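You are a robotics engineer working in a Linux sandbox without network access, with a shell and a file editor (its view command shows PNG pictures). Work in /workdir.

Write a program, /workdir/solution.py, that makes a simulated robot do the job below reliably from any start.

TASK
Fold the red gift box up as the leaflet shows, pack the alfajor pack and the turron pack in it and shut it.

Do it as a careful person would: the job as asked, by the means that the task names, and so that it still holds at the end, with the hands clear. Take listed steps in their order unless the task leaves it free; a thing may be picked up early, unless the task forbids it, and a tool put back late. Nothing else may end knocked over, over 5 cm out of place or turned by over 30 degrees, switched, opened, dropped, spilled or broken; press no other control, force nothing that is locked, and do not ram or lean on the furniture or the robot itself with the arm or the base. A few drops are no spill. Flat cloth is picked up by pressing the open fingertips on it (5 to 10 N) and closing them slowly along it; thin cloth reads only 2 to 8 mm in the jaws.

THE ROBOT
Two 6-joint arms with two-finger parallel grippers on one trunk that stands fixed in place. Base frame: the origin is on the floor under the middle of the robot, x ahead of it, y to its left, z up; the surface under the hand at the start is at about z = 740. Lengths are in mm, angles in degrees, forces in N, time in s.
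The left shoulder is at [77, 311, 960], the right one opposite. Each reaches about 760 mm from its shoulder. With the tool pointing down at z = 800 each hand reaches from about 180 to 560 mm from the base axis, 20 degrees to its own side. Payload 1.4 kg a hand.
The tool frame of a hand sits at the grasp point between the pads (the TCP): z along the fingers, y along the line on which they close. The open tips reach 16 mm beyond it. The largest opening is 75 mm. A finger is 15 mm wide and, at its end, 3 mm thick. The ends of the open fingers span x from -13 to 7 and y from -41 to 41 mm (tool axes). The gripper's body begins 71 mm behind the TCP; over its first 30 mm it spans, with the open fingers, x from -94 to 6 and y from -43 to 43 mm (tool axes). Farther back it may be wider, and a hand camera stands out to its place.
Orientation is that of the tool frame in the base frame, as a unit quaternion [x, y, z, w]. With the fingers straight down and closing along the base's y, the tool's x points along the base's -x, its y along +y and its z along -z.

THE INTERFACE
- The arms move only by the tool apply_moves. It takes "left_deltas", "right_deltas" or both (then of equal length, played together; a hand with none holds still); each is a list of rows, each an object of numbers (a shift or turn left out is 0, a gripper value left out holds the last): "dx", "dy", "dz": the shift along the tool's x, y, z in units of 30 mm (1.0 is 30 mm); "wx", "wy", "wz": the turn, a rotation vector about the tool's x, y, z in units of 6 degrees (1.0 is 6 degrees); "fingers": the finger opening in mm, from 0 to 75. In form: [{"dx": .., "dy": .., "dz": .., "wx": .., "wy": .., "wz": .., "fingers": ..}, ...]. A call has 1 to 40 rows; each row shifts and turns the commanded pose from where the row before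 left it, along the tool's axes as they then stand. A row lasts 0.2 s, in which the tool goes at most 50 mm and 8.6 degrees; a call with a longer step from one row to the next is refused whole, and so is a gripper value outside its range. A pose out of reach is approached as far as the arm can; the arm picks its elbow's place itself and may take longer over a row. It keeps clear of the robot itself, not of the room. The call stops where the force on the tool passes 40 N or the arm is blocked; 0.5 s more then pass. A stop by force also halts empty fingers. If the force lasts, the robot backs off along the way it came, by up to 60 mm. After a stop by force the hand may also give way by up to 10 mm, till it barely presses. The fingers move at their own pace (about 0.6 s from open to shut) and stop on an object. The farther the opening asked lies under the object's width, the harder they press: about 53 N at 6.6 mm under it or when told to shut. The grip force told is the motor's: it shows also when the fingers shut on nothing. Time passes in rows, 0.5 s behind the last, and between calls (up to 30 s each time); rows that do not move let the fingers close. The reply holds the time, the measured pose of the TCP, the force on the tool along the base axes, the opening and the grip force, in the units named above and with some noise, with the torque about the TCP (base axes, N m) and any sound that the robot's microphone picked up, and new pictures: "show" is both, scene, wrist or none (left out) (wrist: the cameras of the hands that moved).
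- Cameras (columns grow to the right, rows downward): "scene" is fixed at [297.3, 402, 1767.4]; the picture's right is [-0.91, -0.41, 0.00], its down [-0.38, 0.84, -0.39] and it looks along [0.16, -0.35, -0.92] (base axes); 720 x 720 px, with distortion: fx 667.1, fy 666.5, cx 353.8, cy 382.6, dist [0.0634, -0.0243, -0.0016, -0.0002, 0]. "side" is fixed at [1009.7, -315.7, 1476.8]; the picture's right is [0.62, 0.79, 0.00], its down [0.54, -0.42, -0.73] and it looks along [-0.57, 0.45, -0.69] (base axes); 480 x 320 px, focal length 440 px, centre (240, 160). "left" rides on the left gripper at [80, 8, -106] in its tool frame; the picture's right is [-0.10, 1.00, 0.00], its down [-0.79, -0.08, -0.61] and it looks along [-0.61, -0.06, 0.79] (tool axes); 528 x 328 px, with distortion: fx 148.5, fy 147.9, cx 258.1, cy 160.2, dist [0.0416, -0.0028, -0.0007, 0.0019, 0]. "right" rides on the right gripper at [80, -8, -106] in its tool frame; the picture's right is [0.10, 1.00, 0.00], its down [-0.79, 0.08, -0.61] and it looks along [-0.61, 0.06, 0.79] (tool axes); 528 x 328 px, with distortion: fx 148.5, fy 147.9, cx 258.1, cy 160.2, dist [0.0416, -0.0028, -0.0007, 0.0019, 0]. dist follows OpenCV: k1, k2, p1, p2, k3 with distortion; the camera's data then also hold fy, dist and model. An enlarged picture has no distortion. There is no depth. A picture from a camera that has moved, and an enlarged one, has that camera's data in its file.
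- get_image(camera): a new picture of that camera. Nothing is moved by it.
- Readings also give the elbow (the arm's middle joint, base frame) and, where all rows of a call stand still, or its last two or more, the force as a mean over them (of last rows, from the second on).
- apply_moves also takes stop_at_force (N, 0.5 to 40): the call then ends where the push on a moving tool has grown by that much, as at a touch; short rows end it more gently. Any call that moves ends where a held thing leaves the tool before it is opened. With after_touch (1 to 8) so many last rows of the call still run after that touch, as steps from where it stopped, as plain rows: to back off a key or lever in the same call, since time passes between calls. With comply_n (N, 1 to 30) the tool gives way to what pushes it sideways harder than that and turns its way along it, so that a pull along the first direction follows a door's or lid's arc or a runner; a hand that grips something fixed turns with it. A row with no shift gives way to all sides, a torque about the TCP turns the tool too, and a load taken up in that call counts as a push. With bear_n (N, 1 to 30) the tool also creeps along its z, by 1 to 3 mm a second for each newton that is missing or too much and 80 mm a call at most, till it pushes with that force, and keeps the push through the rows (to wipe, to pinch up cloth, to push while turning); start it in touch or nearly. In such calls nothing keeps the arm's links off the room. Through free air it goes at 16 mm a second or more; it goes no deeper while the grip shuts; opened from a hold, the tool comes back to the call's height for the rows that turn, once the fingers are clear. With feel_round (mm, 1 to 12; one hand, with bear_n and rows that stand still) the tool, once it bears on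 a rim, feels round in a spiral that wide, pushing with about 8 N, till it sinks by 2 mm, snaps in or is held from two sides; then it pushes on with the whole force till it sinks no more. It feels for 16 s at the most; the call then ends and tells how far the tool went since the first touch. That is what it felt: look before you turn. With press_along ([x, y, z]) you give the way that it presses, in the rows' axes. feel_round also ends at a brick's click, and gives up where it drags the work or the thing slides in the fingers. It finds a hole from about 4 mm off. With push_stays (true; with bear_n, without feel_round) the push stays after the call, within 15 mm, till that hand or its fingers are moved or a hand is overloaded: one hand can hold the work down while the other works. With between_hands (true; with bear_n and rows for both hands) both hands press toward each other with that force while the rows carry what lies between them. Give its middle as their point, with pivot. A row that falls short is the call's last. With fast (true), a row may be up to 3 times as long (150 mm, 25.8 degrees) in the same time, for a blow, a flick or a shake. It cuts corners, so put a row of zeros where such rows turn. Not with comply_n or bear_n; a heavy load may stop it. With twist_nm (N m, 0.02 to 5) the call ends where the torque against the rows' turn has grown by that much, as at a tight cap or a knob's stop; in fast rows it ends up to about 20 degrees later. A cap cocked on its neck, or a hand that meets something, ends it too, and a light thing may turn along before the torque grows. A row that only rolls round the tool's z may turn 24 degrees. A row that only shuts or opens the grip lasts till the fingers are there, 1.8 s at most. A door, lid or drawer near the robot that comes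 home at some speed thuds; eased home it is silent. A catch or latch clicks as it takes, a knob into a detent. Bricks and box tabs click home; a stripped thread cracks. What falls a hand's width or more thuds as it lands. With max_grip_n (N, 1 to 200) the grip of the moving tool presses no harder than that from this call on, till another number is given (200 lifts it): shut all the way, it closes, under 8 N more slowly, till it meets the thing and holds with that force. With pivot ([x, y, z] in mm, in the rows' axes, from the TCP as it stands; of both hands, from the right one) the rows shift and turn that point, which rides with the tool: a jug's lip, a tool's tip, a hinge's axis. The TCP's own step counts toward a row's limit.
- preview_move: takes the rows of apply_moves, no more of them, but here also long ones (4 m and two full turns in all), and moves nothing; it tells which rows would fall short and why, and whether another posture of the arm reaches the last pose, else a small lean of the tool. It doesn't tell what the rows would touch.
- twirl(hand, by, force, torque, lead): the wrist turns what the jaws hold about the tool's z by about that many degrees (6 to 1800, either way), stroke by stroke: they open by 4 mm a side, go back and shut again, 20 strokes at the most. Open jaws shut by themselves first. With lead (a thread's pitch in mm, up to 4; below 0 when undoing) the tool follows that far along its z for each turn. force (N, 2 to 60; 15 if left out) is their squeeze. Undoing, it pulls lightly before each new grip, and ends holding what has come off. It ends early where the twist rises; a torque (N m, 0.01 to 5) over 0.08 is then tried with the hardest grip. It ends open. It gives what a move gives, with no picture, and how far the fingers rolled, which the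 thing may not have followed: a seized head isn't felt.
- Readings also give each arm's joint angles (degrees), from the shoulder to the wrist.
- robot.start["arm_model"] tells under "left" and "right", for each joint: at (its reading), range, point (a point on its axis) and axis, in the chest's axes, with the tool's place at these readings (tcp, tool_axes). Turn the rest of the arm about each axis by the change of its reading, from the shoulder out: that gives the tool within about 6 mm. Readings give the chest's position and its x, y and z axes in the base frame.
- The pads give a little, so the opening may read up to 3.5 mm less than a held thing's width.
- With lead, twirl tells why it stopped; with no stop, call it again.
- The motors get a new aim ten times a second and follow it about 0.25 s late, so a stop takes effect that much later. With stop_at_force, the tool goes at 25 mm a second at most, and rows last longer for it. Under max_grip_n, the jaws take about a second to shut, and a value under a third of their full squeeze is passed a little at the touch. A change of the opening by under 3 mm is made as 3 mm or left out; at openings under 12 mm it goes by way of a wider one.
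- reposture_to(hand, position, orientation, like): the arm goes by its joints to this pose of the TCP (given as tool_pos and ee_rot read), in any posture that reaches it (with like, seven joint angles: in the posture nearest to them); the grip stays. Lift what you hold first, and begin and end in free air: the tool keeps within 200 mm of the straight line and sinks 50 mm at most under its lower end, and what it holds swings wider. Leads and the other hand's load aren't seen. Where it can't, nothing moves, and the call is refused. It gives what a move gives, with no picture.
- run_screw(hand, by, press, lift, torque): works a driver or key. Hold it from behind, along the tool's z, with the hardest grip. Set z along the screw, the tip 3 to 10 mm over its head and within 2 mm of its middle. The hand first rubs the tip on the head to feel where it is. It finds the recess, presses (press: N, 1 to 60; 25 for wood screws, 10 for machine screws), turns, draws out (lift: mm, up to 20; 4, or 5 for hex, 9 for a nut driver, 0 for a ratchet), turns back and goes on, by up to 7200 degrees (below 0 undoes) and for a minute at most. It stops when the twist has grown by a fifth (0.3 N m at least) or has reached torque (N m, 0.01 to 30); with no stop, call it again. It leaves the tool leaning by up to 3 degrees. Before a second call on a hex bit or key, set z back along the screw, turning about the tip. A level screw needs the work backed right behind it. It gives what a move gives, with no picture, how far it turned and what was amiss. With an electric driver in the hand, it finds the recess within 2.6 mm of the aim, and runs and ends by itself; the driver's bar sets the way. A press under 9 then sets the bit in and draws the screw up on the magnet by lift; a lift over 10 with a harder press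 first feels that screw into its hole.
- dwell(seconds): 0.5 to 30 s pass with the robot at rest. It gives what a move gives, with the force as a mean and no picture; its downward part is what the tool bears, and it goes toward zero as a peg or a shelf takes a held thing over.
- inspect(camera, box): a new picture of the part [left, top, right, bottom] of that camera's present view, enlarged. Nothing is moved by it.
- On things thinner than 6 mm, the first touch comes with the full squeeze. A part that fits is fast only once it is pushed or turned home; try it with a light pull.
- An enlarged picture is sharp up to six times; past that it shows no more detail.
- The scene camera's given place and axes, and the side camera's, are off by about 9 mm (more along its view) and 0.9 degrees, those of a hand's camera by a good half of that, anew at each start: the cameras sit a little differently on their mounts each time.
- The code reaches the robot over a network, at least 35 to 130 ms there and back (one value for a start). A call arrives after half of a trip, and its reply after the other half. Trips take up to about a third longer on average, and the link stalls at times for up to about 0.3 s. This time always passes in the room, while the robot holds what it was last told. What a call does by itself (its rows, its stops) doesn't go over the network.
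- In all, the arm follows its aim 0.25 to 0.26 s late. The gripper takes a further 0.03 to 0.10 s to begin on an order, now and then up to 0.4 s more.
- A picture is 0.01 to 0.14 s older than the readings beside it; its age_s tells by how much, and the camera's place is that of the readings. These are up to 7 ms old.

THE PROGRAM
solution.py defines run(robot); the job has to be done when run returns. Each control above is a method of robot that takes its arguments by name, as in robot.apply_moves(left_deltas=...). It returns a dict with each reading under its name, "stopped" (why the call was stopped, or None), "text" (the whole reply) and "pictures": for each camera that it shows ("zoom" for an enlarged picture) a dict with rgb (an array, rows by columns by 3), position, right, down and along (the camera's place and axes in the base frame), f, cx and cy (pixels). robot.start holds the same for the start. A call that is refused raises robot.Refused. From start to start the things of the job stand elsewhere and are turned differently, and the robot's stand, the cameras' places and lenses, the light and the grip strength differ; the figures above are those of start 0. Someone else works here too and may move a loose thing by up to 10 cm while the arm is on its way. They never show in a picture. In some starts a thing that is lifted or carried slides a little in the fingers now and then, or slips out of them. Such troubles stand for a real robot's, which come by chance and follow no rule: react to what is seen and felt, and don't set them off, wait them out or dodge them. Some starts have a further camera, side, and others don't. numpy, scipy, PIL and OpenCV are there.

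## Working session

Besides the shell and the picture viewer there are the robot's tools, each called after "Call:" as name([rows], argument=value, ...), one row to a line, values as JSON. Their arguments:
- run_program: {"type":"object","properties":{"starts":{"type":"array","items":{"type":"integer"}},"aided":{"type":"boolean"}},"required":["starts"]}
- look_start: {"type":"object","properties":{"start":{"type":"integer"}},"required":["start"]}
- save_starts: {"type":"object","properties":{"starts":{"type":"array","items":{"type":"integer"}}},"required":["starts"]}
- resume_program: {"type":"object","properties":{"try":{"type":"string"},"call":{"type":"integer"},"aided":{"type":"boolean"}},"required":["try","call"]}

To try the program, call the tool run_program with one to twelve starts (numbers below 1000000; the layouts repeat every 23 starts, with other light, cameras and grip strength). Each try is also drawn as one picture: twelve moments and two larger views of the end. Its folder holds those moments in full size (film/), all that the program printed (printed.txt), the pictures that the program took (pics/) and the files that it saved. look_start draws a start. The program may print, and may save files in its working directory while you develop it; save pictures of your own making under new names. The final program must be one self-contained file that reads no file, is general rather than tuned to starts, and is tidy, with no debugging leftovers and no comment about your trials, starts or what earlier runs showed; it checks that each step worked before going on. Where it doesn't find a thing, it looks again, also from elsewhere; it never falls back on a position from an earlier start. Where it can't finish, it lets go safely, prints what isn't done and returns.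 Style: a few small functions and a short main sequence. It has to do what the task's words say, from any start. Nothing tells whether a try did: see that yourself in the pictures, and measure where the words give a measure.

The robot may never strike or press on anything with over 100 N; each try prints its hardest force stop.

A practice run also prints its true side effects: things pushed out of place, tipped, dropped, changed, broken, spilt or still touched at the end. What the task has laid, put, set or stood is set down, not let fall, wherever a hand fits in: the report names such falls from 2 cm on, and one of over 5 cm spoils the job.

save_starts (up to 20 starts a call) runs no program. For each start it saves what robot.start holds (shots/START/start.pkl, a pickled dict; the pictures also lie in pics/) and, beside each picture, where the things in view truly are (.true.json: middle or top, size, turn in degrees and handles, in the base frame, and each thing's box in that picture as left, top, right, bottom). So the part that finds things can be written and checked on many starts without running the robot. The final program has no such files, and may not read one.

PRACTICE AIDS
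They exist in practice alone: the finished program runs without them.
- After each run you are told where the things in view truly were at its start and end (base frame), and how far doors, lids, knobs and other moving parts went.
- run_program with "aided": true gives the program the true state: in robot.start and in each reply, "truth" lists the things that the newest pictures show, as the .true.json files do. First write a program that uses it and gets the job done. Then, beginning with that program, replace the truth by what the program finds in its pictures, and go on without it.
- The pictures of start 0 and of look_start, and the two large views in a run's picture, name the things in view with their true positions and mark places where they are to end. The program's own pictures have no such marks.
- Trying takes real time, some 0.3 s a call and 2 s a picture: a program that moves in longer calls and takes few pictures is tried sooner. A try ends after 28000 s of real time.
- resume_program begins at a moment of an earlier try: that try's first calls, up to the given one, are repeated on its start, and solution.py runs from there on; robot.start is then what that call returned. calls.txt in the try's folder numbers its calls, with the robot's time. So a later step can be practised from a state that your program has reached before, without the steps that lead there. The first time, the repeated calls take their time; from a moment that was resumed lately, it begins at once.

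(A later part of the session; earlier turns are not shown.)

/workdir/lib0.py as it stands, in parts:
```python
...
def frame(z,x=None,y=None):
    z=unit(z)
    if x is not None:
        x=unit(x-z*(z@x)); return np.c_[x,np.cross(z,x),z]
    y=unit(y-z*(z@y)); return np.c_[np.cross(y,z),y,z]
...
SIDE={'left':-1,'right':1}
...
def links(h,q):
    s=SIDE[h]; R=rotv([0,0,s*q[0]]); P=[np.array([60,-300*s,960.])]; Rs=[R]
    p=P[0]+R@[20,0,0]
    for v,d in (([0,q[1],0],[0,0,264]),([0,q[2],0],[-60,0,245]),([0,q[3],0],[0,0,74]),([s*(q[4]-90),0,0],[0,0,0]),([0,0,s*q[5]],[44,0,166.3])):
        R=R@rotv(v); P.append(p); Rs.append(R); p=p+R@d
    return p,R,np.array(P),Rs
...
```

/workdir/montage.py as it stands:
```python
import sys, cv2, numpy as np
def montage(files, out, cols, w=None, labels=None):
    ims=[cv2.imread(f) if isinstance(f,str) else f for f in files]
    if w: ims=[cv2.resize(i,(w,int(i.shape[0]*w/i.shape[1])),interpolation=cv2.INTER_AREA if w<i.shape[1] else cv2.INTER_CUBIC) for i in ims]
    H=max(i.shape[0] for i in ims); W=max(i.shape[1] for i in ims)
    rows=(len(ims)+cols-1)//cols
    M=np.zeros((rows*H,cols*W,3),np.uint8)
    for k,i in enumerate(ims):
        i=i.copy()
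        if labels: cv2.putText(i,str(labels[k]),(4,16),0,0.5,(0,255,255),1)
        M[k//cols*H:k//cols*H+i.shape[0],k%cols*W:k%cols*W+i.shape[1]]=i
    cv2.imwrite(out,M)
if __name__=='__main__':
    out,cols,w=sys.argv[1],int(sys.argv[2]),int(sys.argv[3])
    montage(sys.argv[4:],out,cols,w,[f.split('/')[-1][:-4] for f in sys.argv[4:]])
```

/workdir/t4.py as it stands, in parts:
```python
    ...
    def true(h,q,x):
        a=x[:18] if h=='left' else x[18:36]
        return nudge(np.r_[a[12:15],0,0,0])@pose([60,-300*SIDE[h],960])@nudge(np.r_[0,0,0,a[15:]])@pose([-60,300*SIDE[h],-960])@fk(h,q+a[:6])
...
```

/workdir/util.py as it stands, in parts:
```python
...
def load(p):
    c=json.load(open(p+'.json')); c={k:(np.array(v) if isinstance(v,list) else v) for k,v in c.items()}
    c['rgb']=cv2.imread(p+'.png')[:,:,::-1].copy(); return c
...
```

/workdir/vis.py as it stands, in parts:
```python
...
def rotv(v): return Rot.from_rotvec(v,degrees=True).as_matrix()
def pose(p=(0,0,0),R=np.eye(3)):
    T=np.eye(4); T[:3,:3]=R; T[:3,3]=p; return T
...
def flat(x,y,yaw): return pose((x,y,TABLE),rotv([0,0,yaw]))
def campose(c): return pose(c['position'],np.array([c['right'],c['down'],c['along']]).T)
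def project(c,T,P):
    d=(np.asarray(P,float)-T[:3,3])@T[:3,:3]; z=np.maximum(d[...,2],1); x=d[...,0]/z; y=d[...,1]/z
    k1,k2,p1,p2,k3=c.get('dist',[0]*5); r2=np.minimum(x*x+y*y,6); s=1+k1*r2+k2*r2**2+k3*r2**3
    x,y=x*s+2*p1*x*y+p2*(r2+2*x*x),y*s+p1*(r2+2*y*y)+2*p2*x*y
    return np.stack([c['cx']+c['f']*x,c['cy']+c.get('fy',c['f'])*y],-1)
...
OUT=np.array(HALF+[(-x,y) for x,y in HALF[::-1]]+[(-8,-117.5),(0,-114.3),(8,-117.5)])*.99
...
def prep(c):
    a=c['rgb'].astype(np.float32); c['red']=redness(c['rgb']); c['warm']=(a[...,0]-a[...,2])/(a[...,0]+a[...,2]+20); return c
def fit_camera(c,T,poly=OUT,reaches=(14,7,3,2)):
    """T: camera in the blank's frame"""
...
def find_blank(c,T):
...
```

```bash
cd /workdir
cat > t5.py <<'EOF'
import pickle,json
from vis import *
from montage import montage
ims=[]
for N in range(23):
    s=pickle.load(open(f'shots/{N}/start.pkl','rb')); th={}
    for cam in s['pictures']:
        for t in json.load(open(f'shots/{N}/pics/000_{cam}.true.json'))['things']: th[t['name']]=t
    c=prep(s['pictures']['scene']); T=campose(c); sc,x,y,yaw=find_blank(c,T); C=fit_camera(c,np.linalg.inv(flat(x,y,yaw))@T)[0]
    b=th['red gift box']; T=flat(*b['centre'][:2],b['yaw'])@C; k=3.6
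    Y,X=np.meshgrid(np.arange(750,-500,-k),np.arange(950,50,-k)); uv=project(c,T,np.stack([X,Y,X*0+740],-1)).astype(np.float32)
    im=cv2.remap(c['rgb'],uv[...,0],uv[...,1],cv2.INTER_AREA)[:,:,::-1].copy()
    for x in (250,500,750): cv2.line(im,(0,int((950-x)/k)),(999,int((950-x)/k)),(0,255,0),1)
    for y in (-250,0,250,500): cv2.line(im,(int((750-y)/k),0),(int((750-y)/k),999),(0,255,0),1)
    ims.append(im)
    a,t=th['alfajor pack'],th['turron pack']; m=(np.array(a['centre'])+t['centre'])/2; R=rotv([0,0,a['yaw']])
    cs=np.array([m+R@[u,v,0] for u in(-70,70) for v in(-95,95)]); print(N,b['centre'][:2],b['yaw'],'board',m[:2],a['yaw'],'ymax',cs[:,1].max().round(),'at x',cs[cs[:,1].argmax(),0].round(),'side' in s['pictures'],np.round(s['pictures']['scene']['position']))
montage(ims[:12],'v/a.png',4,labels=list(range(12))); montage(ims[12:],'v/b.png',4,labels=list(range(12,23)))
EOF
python3 t5.py
```

```text
0 [480.0, 84.0] 8.0 board [ 445. -194.] 90.0 ymax -124.0 at x 350.0 True [ 297.  402. 1767.]
1 [376.0, 114.0] 145.0 board [ 377.  -293.5] 36.0 ymax -175.0 at x 378.0 True [ 209. -350. 1786.]
2 [469.0, 257.0] -114.0 board [ 435.  -165.5] 161.0 ymax -53.0 at x 400.0 True [ 186.  247. 2175.]
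3 [480.0, 198.0] -34.0 board [ 401. -109.] -51.0 ymax 5.0 at x 431.0 True [ 219.  458. 2108.]
4 [465.0, 211.0] -8.0 board [ 425. -151.] 44.0 ymax -34.0 at x 409.0 True [ 106.  719. 1498.]
5 [436.0, 165.0] -73.0 board [ 421.  -199.5] -73.0 ymax -105.0 at x 491.0 True [ 318.  307. 1786.]
6 [442.0, 113.0] -122.0 board [ 492.  -308.5] 93.0 ymax -234.0 at x 583.0 True [ 105.  -15. 2195.]
7 [497.0, 104.0] -3.0 board [ 512.5 -232. ] 104.0 ymax -141.0 at x 588.0 True [ 311.   30. 1875.]
8 [539.0, 106.0] 27.0 board [ 439.  -284.5] -134.0 ymax -168.0 at x 419.0 True [ 590.   -8. 1812.]
9 [462.0, 107.0] -48.0 board [ 491. -193.] 177.0 ymax -94.0 at x 426.0 True [ 677.  -49. 1873.]
10 [488.0, 144.0] 23.0 board [ 431. -166.] -153.0 ymax -50.0 at x 450.0 True [ 274.   90. 1868.]
11 [354.0, 145.0] -111.0 board [ 385.5 -198.5] 105.0 ymax -106.0 at x 459.0 True [ 728. -289. 2136.]
12 [461.0, 180.0] 67.0 board [ 441.  -212.5] -85.0 ymax -134.0 at x 530.0 True [ 182.  159. 1811.]
13 [387.0, 36.0] -50.0 board [ 362.5 -305. ] -177.0 ymax -206.0 at x 427.0 True [ 391.  311. 1743.]
14 [447.0, 143.0] -117.0 board [ 440. -242.] 179.0 ymax -146.0 at x 372.0 True [ 227. -469. 2114.]
15 [415.0, 187.0] -57.0 board [ 374. -101.] -149.0 ymax 16.0 at x 385.0 True [ 215.  198. 1841.]
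16 [484.0, 112.0] -61.0 board [ 501.  -252.5] 60.0 ymax -144.0 at x 454.0 True [ 199.  221. 1836.]
17 [345.0, 132.0] -22.0 board [ 382. -237.] -94.0 ymax -161.0 at x 292.0 True [  98. -183. 1782.]
18 [455.0, 107.0] -83.0 board [ 497.5 -230. ] 83.0 ymax -149.0 at x 412.0 True [ 337. -340. 1777.]
19 [421.0, 186.0] -58.0 board [ 410.  -253.5] 129.0 ymax -139.0 at x 440.0 True [ 552.  222. 1825.]
20 [448.0, 135.0] -121.0 board [ 535.5 -290. ] -19.0 ymax -177.0 at x 500.0 True [ 344.  211. 1792.]
21 [572.0, 226.0] 65.0 board [ 508.5 -141. ] 85.0 ymax -63.0 at x 420.0 True [ 273.   26. 1863.]
22 [393.0, 79.0] -51.0 board [ 388. -284.] -20.0 ymax -171.0 at x 355.0 True [ 665. -159. 1776.]
```

View /workdir/v/a.png

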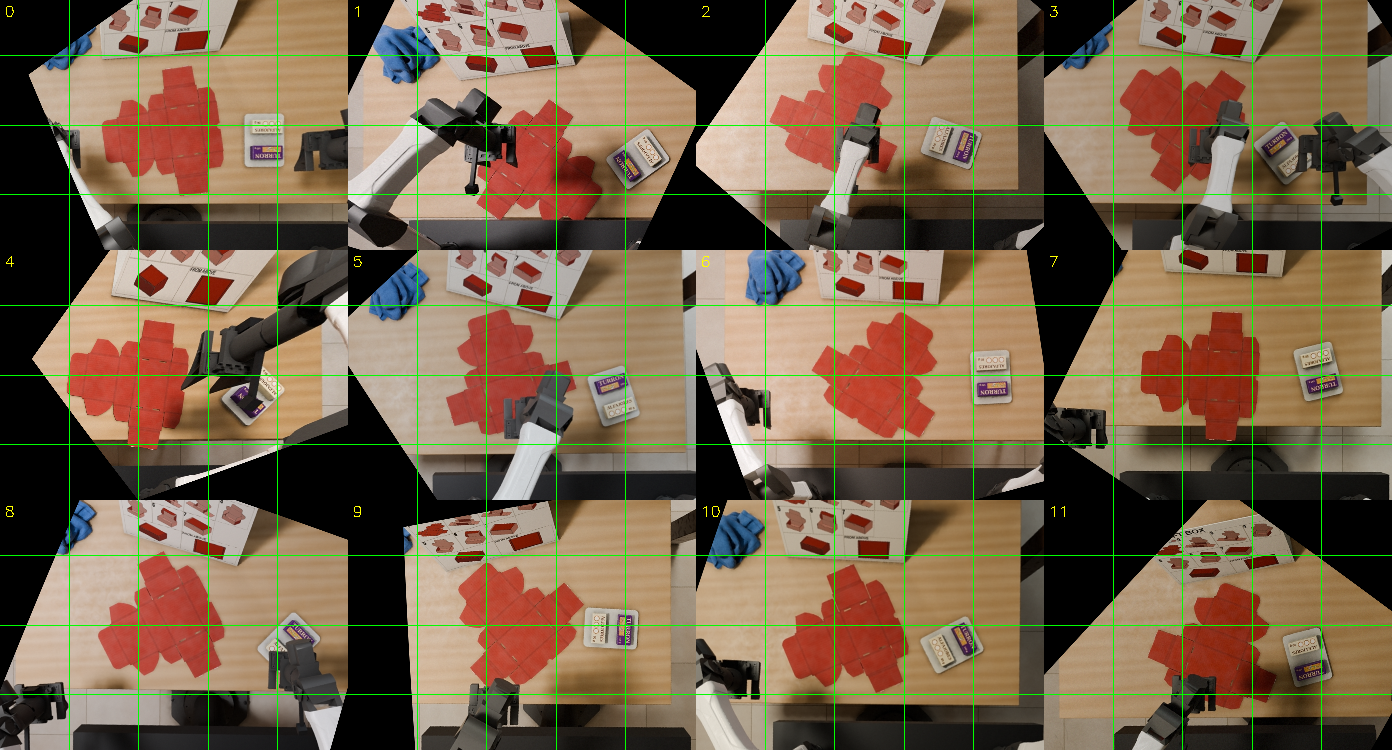

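View /workdir/v/b.png

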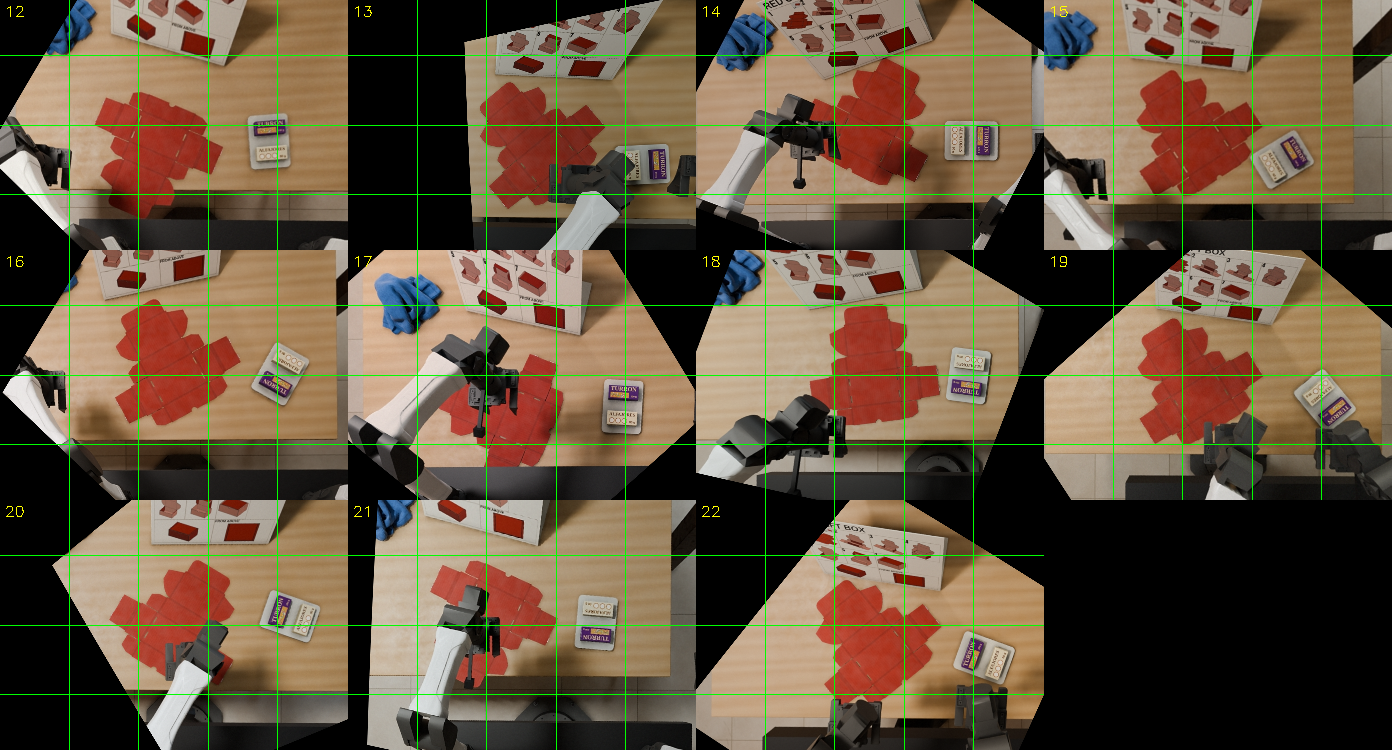

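```bash
cd /workdir
mkdir -p src && cat > src/a_geo.py <<'EOF'
"""Fold the red gift box as its leaflet shows, pack the alfajor and the turron in it and shut it."""
import cv2
import numpy as np
from scipy.ndimage import map_coordinates
from scipy.optimize import least_squares
from scipy.signal import fftconvolve
from scipy.spatial.transform import Rotation

TABLE = 740.0
CARD = 3.0
X, Y, Z = np.eye(3)


class Failed(Exception):
    """A step did not work and the job cannot go on."""


# ---------------------------------------------------------------- poses (4 x 4 matrices, mm and degrees)

def sin(degrees):
    return np.sin(np.radians(degrees))


def cos(degrees):
    return np.cos(np.radians(degrees))


def unit(v):
    return np.asarray(v, float) / np.linalg.norm(v)


def pose(shift=(0, 0, 0), turn=(0, 0, 0)):
    T = np.eye(4)
    T[:3, :3] = cv2.Rodrigues(np.radians(np.asarray(turn, float)))[0]
    T[:3, 3] = shift
    return T


def about(point, turn):
    """A turn round an axis through the point."""
    return pose(point, turn) @ pose(-np.asarray(point, float))


def on_table(x, y, yaw):
    return pose((x, y, TABLE), yaw * Z)


def place(T, points):
    return np.asarray(points, float) @ T[:3, :3].T + T[:3, 3]


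def step(A, B):
    """Shift and turn from A to B, in A's axes."""
    D = inv(A) @ B
    return D[:3, 3], Rotation.from_matrix(D[:3, :3]).as_rotvec(degrees=True)


def yaw_of(T):
    return np.degrees(np.arctan2(T[1, 0], T[0, 0]))


def wrap(angle):
    return (angle + 180) % 360 - 180


inv = np.linalg.inv


# ---------------------------------------------------------------- the box
# Box axes: origin under the middle of the floor, x along its length, y toward the lid, z up.
# A panel is (parent, point on its crease, way it points when flat, outline on the flat blank).

def mirrored(half):
    return half + [(-x, y) for x, y in reversed(half)]


def make_panels():
    wall = [(90.8, 59), (90.8, 124)]
    ear = [(90, 62.7), (144.7, 62.7), (144.7, 105.8), (120.3, 119.7), (90, 121.8)]
    wing = [(82, 125.8), (96, 130.5), (109.4, 138.2), (123.5, 153.6), (137.4, 176), (137.4, 212), (82, 231.3)]
    panels = {
        "floor": (None, (0, 0), Y, mirrored([(93.2, -59), (93.2, 59)])),
        "front": ("floor", (0, -59), -Y, mirrored([(x, -y) for x, y in wall] + [(10.6, -124), (7.5, -116.5), (1, -113.5)])),
        "back": ("floor", (0, 59), Y, mirrored(wall)),
        "lid": ("back", (0, 124.2), Y, mirrored([(82.4, 124.2), (82.4, 238.8)])),
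        "flap": ("lid", (0, 239), Y, mirrored([(77.1, 239), (77.1, 275), (74.3, 286), (66.5, 293.8), (54.5, 296.4)])),
    }
    for name, s in (("left", -1), ("right", 1)):
        for part, parent, crease, outline in (
                ("front ear", "front", 90, [(x, -y) for x, y in ear]),
                ("back ear", "back", 90, ear),
                ("outer", "floor", 93.2, [(93.2, -60.3), (158.6, -60.3), (158.6, 60.3), (93.2, 60.3)]),
                ("top", name + " outer", 158.3, [(158.3, -56.4), (165.1, -56.1), (165.1, 56.1), (158.3, 56.4)]),
                ("inner", name + " top", 165.1, [(165.1, -56.1), (228, -53), (228, 53), (165.1, 56.1)]),
                ("wing", "lid", 82, wing)):
            panels[f"{name} {part}"] = (parent, (s * crease, 0), s * X, [(s * x, y) for x, y in outline])
    return panels


PANELS = make_panels()
OUTLINES = {name: np.array([(x, y, CARD / 2) for x, y in panel[3]]) for name, panel in PANELS.items()}
BLANK = np.concatenate(list(OUTLINES.values()))


def fold(box, angles):
    """Where each panel of the flat blank gets to, with the box at this pose and these creases bent."""
    frames = {None: box}
    for name, (parent, crease, way, _) in PANELS.items():
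        frames[name] = frames[parent]
        if angles.get(name):
            frames[name] = frames[parent] @ about((*crease, CARD / 2), angles[name] * np.array([way[1], -way[0], 0]))
    return frames
EOF
cat > src/b_vis.py <<'EOF'


# ---------------------------------------------------------------- seeing

class View:
    """A picture with its camera's lens and stated pose."""

    def __init__(self, picture):
        self.rgb = cv2.GaussianBlur(np.asarray(picture["rgb"], np.float32), (0, 0), 0.6)
        r, g, b = np.moveaxis(self.rgb, 2, 0)
        self.red = (r - g) / (r + g + 20)
        self.warm = (r - b) / (r + b + 20)
        self.focal = np.array([picture["f"], picture.get("fy", picture["f"])])
        self.centre = np.array([picture["cx"], picture["cy"]])
        self.dist = picture.get("dist", np.zeros(5))
        self.pose = pose(picture["position"])
        self.pose[:3, :3] = Rotation.from_matrix(np.c_[picture["right"], picture["down"], picture["along"]]).as_matrix()

    def project(self, points):
        d = (np.asarray(points, float) - self.pose[:3, 3]) @ self.pose[:3, :3]
        x, y = np.moveaxis(d[..., :2] / np.maximum(d[..., 2:], 1), -1, 0)
        k1, k2, p1, p2, k3 = self.dist
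        r2 = np.minimum(x * x + y * y, 6)
        k = 1 + k1 * r2 + k2 * r2 ** 2 + k3 * r2 ** 3
        bent = [x * k + 2 * p1 * x * y + p2 * (r2 + 2 * x * x), y * k + p1 * (r2 + 2 * y * y) + 2 * p2 * x * y]
        return self.centre + self.focal * np.stack(bent, -1)

    def cover(self, frames):
        """The pixels that the card would cover."""
        mask = np.zeros(self.red.shape, np.float32)
        for name, outline in OUTLINES.items():
            ring = np.linspace(outline, np.roll(outline, -1, 0), 6, axis=1).reshape(-1, 3)
            pixels = np.clip(self.project(face(self, frames[name], ring)), -2000, 2000)
            cv2.fillPoly(mask, [np.int32(pixels * 16)], 1, shift=4)
        return mask


def sample(image, pixels):
    return map_coordinates(image, [pixels[..., 1], pixels[..., 0]], order=1, cval=np.nan)


def face(view, frame, points):
    """Points of a panel, on the face that the camera sees."""
    normal = frame[:3, 2]
    return place(frame, points) + normal * CARD / 2 * np.sign((view.pose[:3, 3] - place(frame, points[0])) @ normal)


def rim_points(outline, spacing=5):
    """Points along a panel's edges, each with the way along the edge and the way out of the panel."""
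    rows = []
    for a, b in zip(outline, np.roll(outline, -1, 0)):
        along, out = unit(b - a), np.cross(unit(b - a), Z)
        out *= np.sign(out @ (a - outline.mean(0)))
        rows += [(a + along * s, along, out) for s in np.arange(3, np.linalg.norm(b - a) - 2.9, spacing)]
    return np.array(rows)


RIMS = {name: rim_points(outline) for name, outline in OUTLINES.items()}


def rim_pixels(view, frames, shift=None):
    """The picture's places of all rim points; shift moves them a millimetre along (1) or out of (2) their edge."""
    return view.project(np.concatenate(
        [face(view, frames[name], rim[:, 0] + (rim[:, shift] if shift else 0)) for name, rim in RIMS.items()]))


def find_edges(view, frames, reach):
    """For the rim points on the card's silhouette: where red ends, looking across the edge by reach pixels."""
    at = rim_pixels(view, frames)
    across = (rim_pixels(view, frames, 1) - at)[:, ::-1] * (1, -1)
    across /= np.linalg.norm(across, axis=1, keepdims=True) + 1e-9
    across *= np.sign(((rim_pixels(view, frames, 2) - at) * across).sum(1, keepdims=True))
    cover = view.cover(frames)
    free = (sample(cover, at + 2.5 * across) < 0.2) & (sample(cover, at + 5 * across) < 0.2)
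    offsets = np.arange(-reach - 2, reach + 2.1, 0.5)
    line = at[:, None] + offsets[:, None] * across[:, None]
    red, warm = sample(view.red, line), sample(view.warm, line)
    drop = np.nan_to_num(red[:, :-8] - red[:, 8:]) * (red[:, :-8] > 0.25) * (red[:, 8:] < 0.25) * (warm[:, 8:] > 0.06)
    window = drop.argmax(1)[:, None] + np.arange(8)
    slope = np.take_along_axis(np.nan_to_num(red[:, :-1] - red[:, 1:]), window, 1).clip(1e-4) ** 2
    found = ((offsets[window] + 0.25) * slope).sum(1) / slope.sum(1)
    return at + found[:, None] * across, across, free & (drop.max(1) > 0.15)


def fit_edges(views, model, x, spread, reaches=(14, 7, 3, 2)):
    """Adjust x, held near its start by spread, till the card's outline fits the views.

    model(x) gives the panels' frames and may set the views' poses. Returns x and the edge points that fit in each view.
    """
    def misses(x):
        frames = model(x)
        return [((rim_pixels(view, frames) - at) * across).sum(1)[ok] for view, (at, across, ok) in zip(views, edges)]

    start = np.array(x, float)
    for reach in reaches:
        frames = model(x)
        edges = [find_edges(view, frames, reach) for view in views]
        soft = reach / 5

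        def cost(x):
            miss = np.concatenate(misses(x))
            return np.r_[np.sign(miss) * soft * np.sqrt(np.log1p((miss / soft) ** 2)), (x - start) / spread]

        x = least_squares(cost, x, x_scale=spread, max_nfev=12).x
    return x, [int((abs(miss) < 1).sum()) for miss in misses(x)]


GRID = 4.0
PLAN = np.stack(np.meshgrid(np.arange(0, 1000, GRID), np.arange(-600, 700, GRID), indexing="ij"), -1)


def from_above(view, image, height=0):
    """The image laid out over PLAN, at a height above the table."""
    return sample(image, view.project(np.dstack([PLAN, np.full(PLAN.shape[:2], TABLE + height)])))


def best_match(evidence, outlines, yaws):
    """The pose on the table at which the outlines hold the most evidence, and its mean there."""
    best = (-np.inf, None)
    for yaw in yaws:
        shape = np.zeros((161, 161), np.float32)
        for outline in outlines:
            cv2.fillPoly(shape, [np.int32(place(pose(turn=yaw * Z), outline)[:, 1::-1] / GRID + 80.5)], 1)
        score = fftconvolve(evidence, shape[::-1, ::-1], "same") / shape.sum()
        if score.max() > best[0]:
            best = (score.max(), on_table(*PLAN[np.unravel_index(score.argmax(), score.shape)], yaw))
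    return best[1], best[0]


def find_blank(view, yaws=range(0, 360, 4)):
    """The flat blank's pose as this view has it, and the camera's true pose beside it."""
    red = np.nan_to_num(from_above(view, view.red))
    box, _ = best_match(np.where(red > 0.28, 1.0, np.where(red > 0.03, -1.0, 0.0)), OUTLINES.values(), yaws)
    frames, stated = fold(box, {}), view.pose

    def model(x):
        view.pose = stated @ pose(x[:3], x[3:])
        return frames

    _, (points,) = fit_edges([view], model, np.zeros(6), np.array([30, 30, 30, 6, 6, 6]))
    seen, view.pose = view.pose, stated
    return (box, seen) if points > 80 else (None, None)
EOF
cat > t6.py <<'EOF'
import pickle,json,time
exec(open('src/a_geo.py').read()+open('src/b_vis.py').read())
np.set_printoptions(precision=1,suppress=True,linewidth=200)
exec(open('lib0.py').read().split("SIDE={")[1].join(["from scipy.spatial.transform import Rotation as Rot\nrotv=lambda v:pose(turn=v)[:3,:3]\nSIDE={",""]))
zs=[]
for N in list(range(23))+[41,64]:
    s=pickle.load(open(f'shots/{N}/start.pkl','rb')); v=View(s['pictures']['scene']); t0=time.time(); box,seen=find_blank(v)
    Bc=v.pose@inv(seen)@box; zs.append(Bc[2,3])
    e=[links(h,np.delete(s[h+'_joint angles'],2))[0]-s[h+'_tool_pos'] for h in SIDE]
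    print(N,Bc[:3,3],round(yaw_of(Bc)),round(time.time()-t0,1),s['chest position'],abs(np.array(e)).max().round(1),s['left_tool_pos'],s['right_tool_pos'])
print(np.mean(zs),np.std(zs))
EOF
python3 t6.py
```

```text
0 [501.9  82.8 756.4] 8 0.3 [-0.1, 0.1, 960.2] 0.4 [339.8, 509.5, 952.6] [336.1, -207.2, 953.8]
1 [384.5 109.9 753. ] 145 0.3 [-0.1, -0.0, 960.0] 0.2 [325.5, 78.3, 953.7] [237.4, -486.1, 994.3]
2 [482.8 237.2 748.8] -114 0.3 [-0.1, -0.0, 960.1] 0.2 [343.7, 192.1, 953.3] [363.8, -469.8, 950.5]
3 [468.3 181.6 758.7] -34 0.3 [0.1, -0.0, 960.0] 0.2 [334.5, 212.9, 953.4] [321.0, -95.1, 975.5]
4 [454.8 220.4 758.3] -8 0.3 [0.1, -0.2, 960.1] 0.5 [354.6, 225.4, 953.3] [282.2, -430.9, 998.6]
5 [424.6 160.1 726.5] -74 0.3 [0.1, -0.1, 960.0] 0.3 [291.6, 162.2, 1010.2] [267.4, -451.4, 1021.4]
6 [431.5  95.7 747.7] -123 0.3 [-0.1, 0.2, 960.0] 0.4 [278.1, 435.6, 999.0] [299.0, -556.2, 953.1]
7 [519.6  91.1 745.2] -2 0.4 [-0.2, 0.2, 960.0] 0.3 [270.7, 451.6, 998.0] [252.0, -477.2, 953.9]
8 [551.7  97.5 738.2] 27 0.3 [-0.1, -0.1, 960.1] 0.4 [276.9, 442.8, 954.1] [360.8, -222.9, 953.8]
9 [496.   95.7 736. ] -48 0.3 [-0.2, 0.0, 960.0] 0.3 [300.7, 145.5, 1008.6] [320.9, -530.2, 953.7]
10 [483.9 137.6 738.5] 23 0.3 [0.1, -0.1, 960.0] 0.2 [253.9, 470.8, 985.9] [337.2, -512.9, 953.4]
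11 [344.9 144.4 735.7] -111 0.3 [0.1, -0.1, 960.1] 0.2 [310.8, 119.6, 953.1] [331.5, -519.6, 952.6]
12 [465.6 189.4 732.7] 68 0.3 [-0.1, 0.0, 960.1] 0.3 [253.0, 472.9, 988.4] [269.7, -453.7, 990.8]
13 [373.7  45.8 734.5] -50 0.3 [-0.1, 0.1, 959.9] 0.4 [271.4, 36.8, 953.6] [301.2, -254.3, 1013.9]
14 [448.4 142.4 743.2] -117 0.4 [0.1, 0.1, 960.0] 0.2 [359.2, 165.4, 953.8] [322.6, -534.1, 953.9]
15 [418.4 198.8 741.6] -56 0.3 [0.0, -0.2, 959.9] 0.4 [228.5, 493.7, 1005.9] [361.7, -472.3, 950.7]
16 [494.3 114.  748.6] -61 0.3 [0.1, 0.0, 959.9] 0.5 [341.9, 506.2, 953.7] [312.6, -544.5, 954.2]
17 [345.5 125.4 729.8] -22 0.3 [-0.2, -0.0, 960.2] 0.4 [312.7, 116.5, 953.7] [251.9, -468.0, 1004.5]
18 [450.3 101.8 740.4] -83 0.3 [-0.0, -0.1, 959.9] 0.5 [253.0, 102.2, 1021.5] [249.2, -470.6, 1005.0]
19 [435.1 170.1 739.4] -58 0.3 [0.0, -0.1, 960.0] 0.5 [308.8, 129.2, 1010.1] [297.3, -151.1, 1017.5]
20 [412.3 119.6 733.8] -120 0.3 [0.2, 0.1, 960.1] 0.2 [317.2, 105.4, 953.8] [248.2, -476.4, 984.8]
21 [581.4 222.5 733.9] 64 0.3 [-0.1, -0.0, 960.1] 0.4 [369.1, 223.7, 953.8] [281.4, -431.6, 983.9]
22 [384.6  97.7 761.3] -50 0.3 [0.2, 0.0, 959.9] 0.4 [265.6, 63.6, 1004.0] [310.8, -242.0, 995.5]
41 [450.   96.2 729.6] -83 0.3 [0.1, -0.0, 959.9] 0.3 [307.8, 131.6, 977.1] [251.7, -474.3, 999.0]
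64 [443.1 107.8 731.4] -81 0.3 [-0.1, -0.0, 960.0] 0.4 [359.4, 165.0, 953.8] [344.0, -195.6, 953.8]
741.724156851514 9.838325863481002
```

```bash
cd /workdir && ls && cat src/a_geo.py
```

```text
cal0.pkl
cal13.pkl
cal18.pkl
clear_rows.pkl
exp.py
fitclear.py
fitclear2.py
fitk.py
kin.py
lib0.py
montage.py
pics
runs
shots
solution.py
src
start0
t.py
t1.py
t2.py
t3.py
t4.py
t5.py
t6.py
util.py
v
vis.py
"""Fold the red gift box as its leaflet shows, pack the alfajor and the turron in it and shut it."""
import cv2
import numpy as np
from scipy.ndimage import map_coordinates
from scipy.optimize import least_squares
from scipy.signal import fftconvolve
from scipy.spatial.transform import Rotation

TABLE = 740.0
CARD = 3.0
X, Y, Z = np.eye(3)


class Failed(Exception):
    """A step did not work and the job cannot go on."""


# ---------------------------------------------------------------- poses (4 x 4 matrices, mm and degrees)

def sin(degrees):
    return np.sin(np.radians(degrees))


def cos(degrees):
    return np.cos(np.radians(degrees))


def unit(v):
    return np.asarray(v, float) / np.linalg.norm(v)


def pose(shift=(0, 0, 0), turn=(0, 0, 0)):
    T = np.eye(4)
    T[:3, :3] = cv2.Rodrigues(np.radians(np.asarray(turn, float)))[0]
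    T[:3, 3] = shift
    return T


def about(point, turn):
    """A turn round an axis through the point."""
    return pose(point, turn) @ pose(-np.asarray(point, float))


def on_table(x, y, yaw):
    return pose((x, y, TABLE), yaw * Z)


def place(T, points):
    return np.asarray(points, float) @ T[:3, :3].T + T[:3, 3]


def step(A, B):
    """Shift and turn from A to B, in A's axes."""
    D = inv(A) @ B
    return D[:3, 3], Rotation.from_matrix(D[:3, :3]).as_rotvec(degrees=True)


def yaw_of(T):
    return np.degrees(np.arctan2(T[1, 0], T[0, 0]))


def wrap(angle):
    return (angle + 180) % 360 - 180


inv = np.linalg.inv


# ---------------------------------------------------------------- the box
# Box axes: origin under the middle of the floor, x along its length, y toward the lid, z up.
# A panel is (parent, point on its crease, way it points when flat, outline on the flat blank).

def mirrored(half):
    return half + [(-x, y) for x, y in reversed(half)]


def make_panels():
    wall = [(90.8, 59), (90.8, 124)]
    ear = [(90, 62.7), (144.7, 62.7), (144.7, 105.8), (120.3, 119.7), (90, 121.8)]
    wing = [(82, 125.8), (96, 130.5), (109.4, 138.2), (123.5, 153.6), (137.4, 176), (137.4, 212), (82, 231.3)]
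    panels = {
        "floor": (None, (0, 0), Y, mirrored([(93.2, -59), (93.2, 59)])),
        "front": ("floor", (0, -59), -Y, mirrored([(x, -y) for x, y in wall] + [(10.6, -124), (7.5, -116.5), (1, -113.5)])),
        "back": ("floor", (0, 59), Y, mirrored(wall)),
        "lid": ("back", (0, 124.2), Y, mirrored([(82.4, 124.2), (82.4, 238.8)])),
        "flap": ("lid", (0, 239), Y, mirrored([(77.1, 239), (77.1, 275), (74.3, 286), (66.5, 293.8), (54.5, 296.4)])),
    }
    for name, s in (("left", -1), ("right", 1)):
        for part, parent, crease, outline in (
                ("front ear", "front", 90, [(x, -y) for x, y in ear]),
                ("back ear", "back", 90, ear),
                ("outer", "floor", 93.2, [(93.2, -60.3), (158.6, -60.3), (158.6, 60.3), (93.2, 60.3)]),
                ("top", name + " outer", 158.3, [(158.3, -56.4), (165.1, -56.1), (165.1, 56.1), (158.3, 56.4)]),
                ("inner", name + " top", 165.1, [(165.1, -56.1), (228, -53), (228, 53), (165.1, 56.1)]),
                ("wing", "lid", 82, wing)):
            panels[f"{name} {part}"] = (parent, (s * crease, 0), s * X, [(s * x, y) for x, y in outline])
    return panels


PANELS = make_panels()
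OUTLINES = {name: np.array([(x, y, CARD / 2) for x, y in panel[3]]) for name, panel in PANELS.items()}
BLANK = np.concatenate(list(OUTLINES.values()))


def fold(box, angles):
    """Where each panel of the flat blank gets to, with the box at this pose and these creases bent."""
    frames = {None: box}
    for name, (parent, crease, way, _) in PANELS.items():
        frames[name] = frames[parent]
        if angles.get(name):
            frames[name] = frames[parent] @ about((*crease, CARD / 2), angles[name] * np.array([way[1], -way[0], 0]))
    return frames
```

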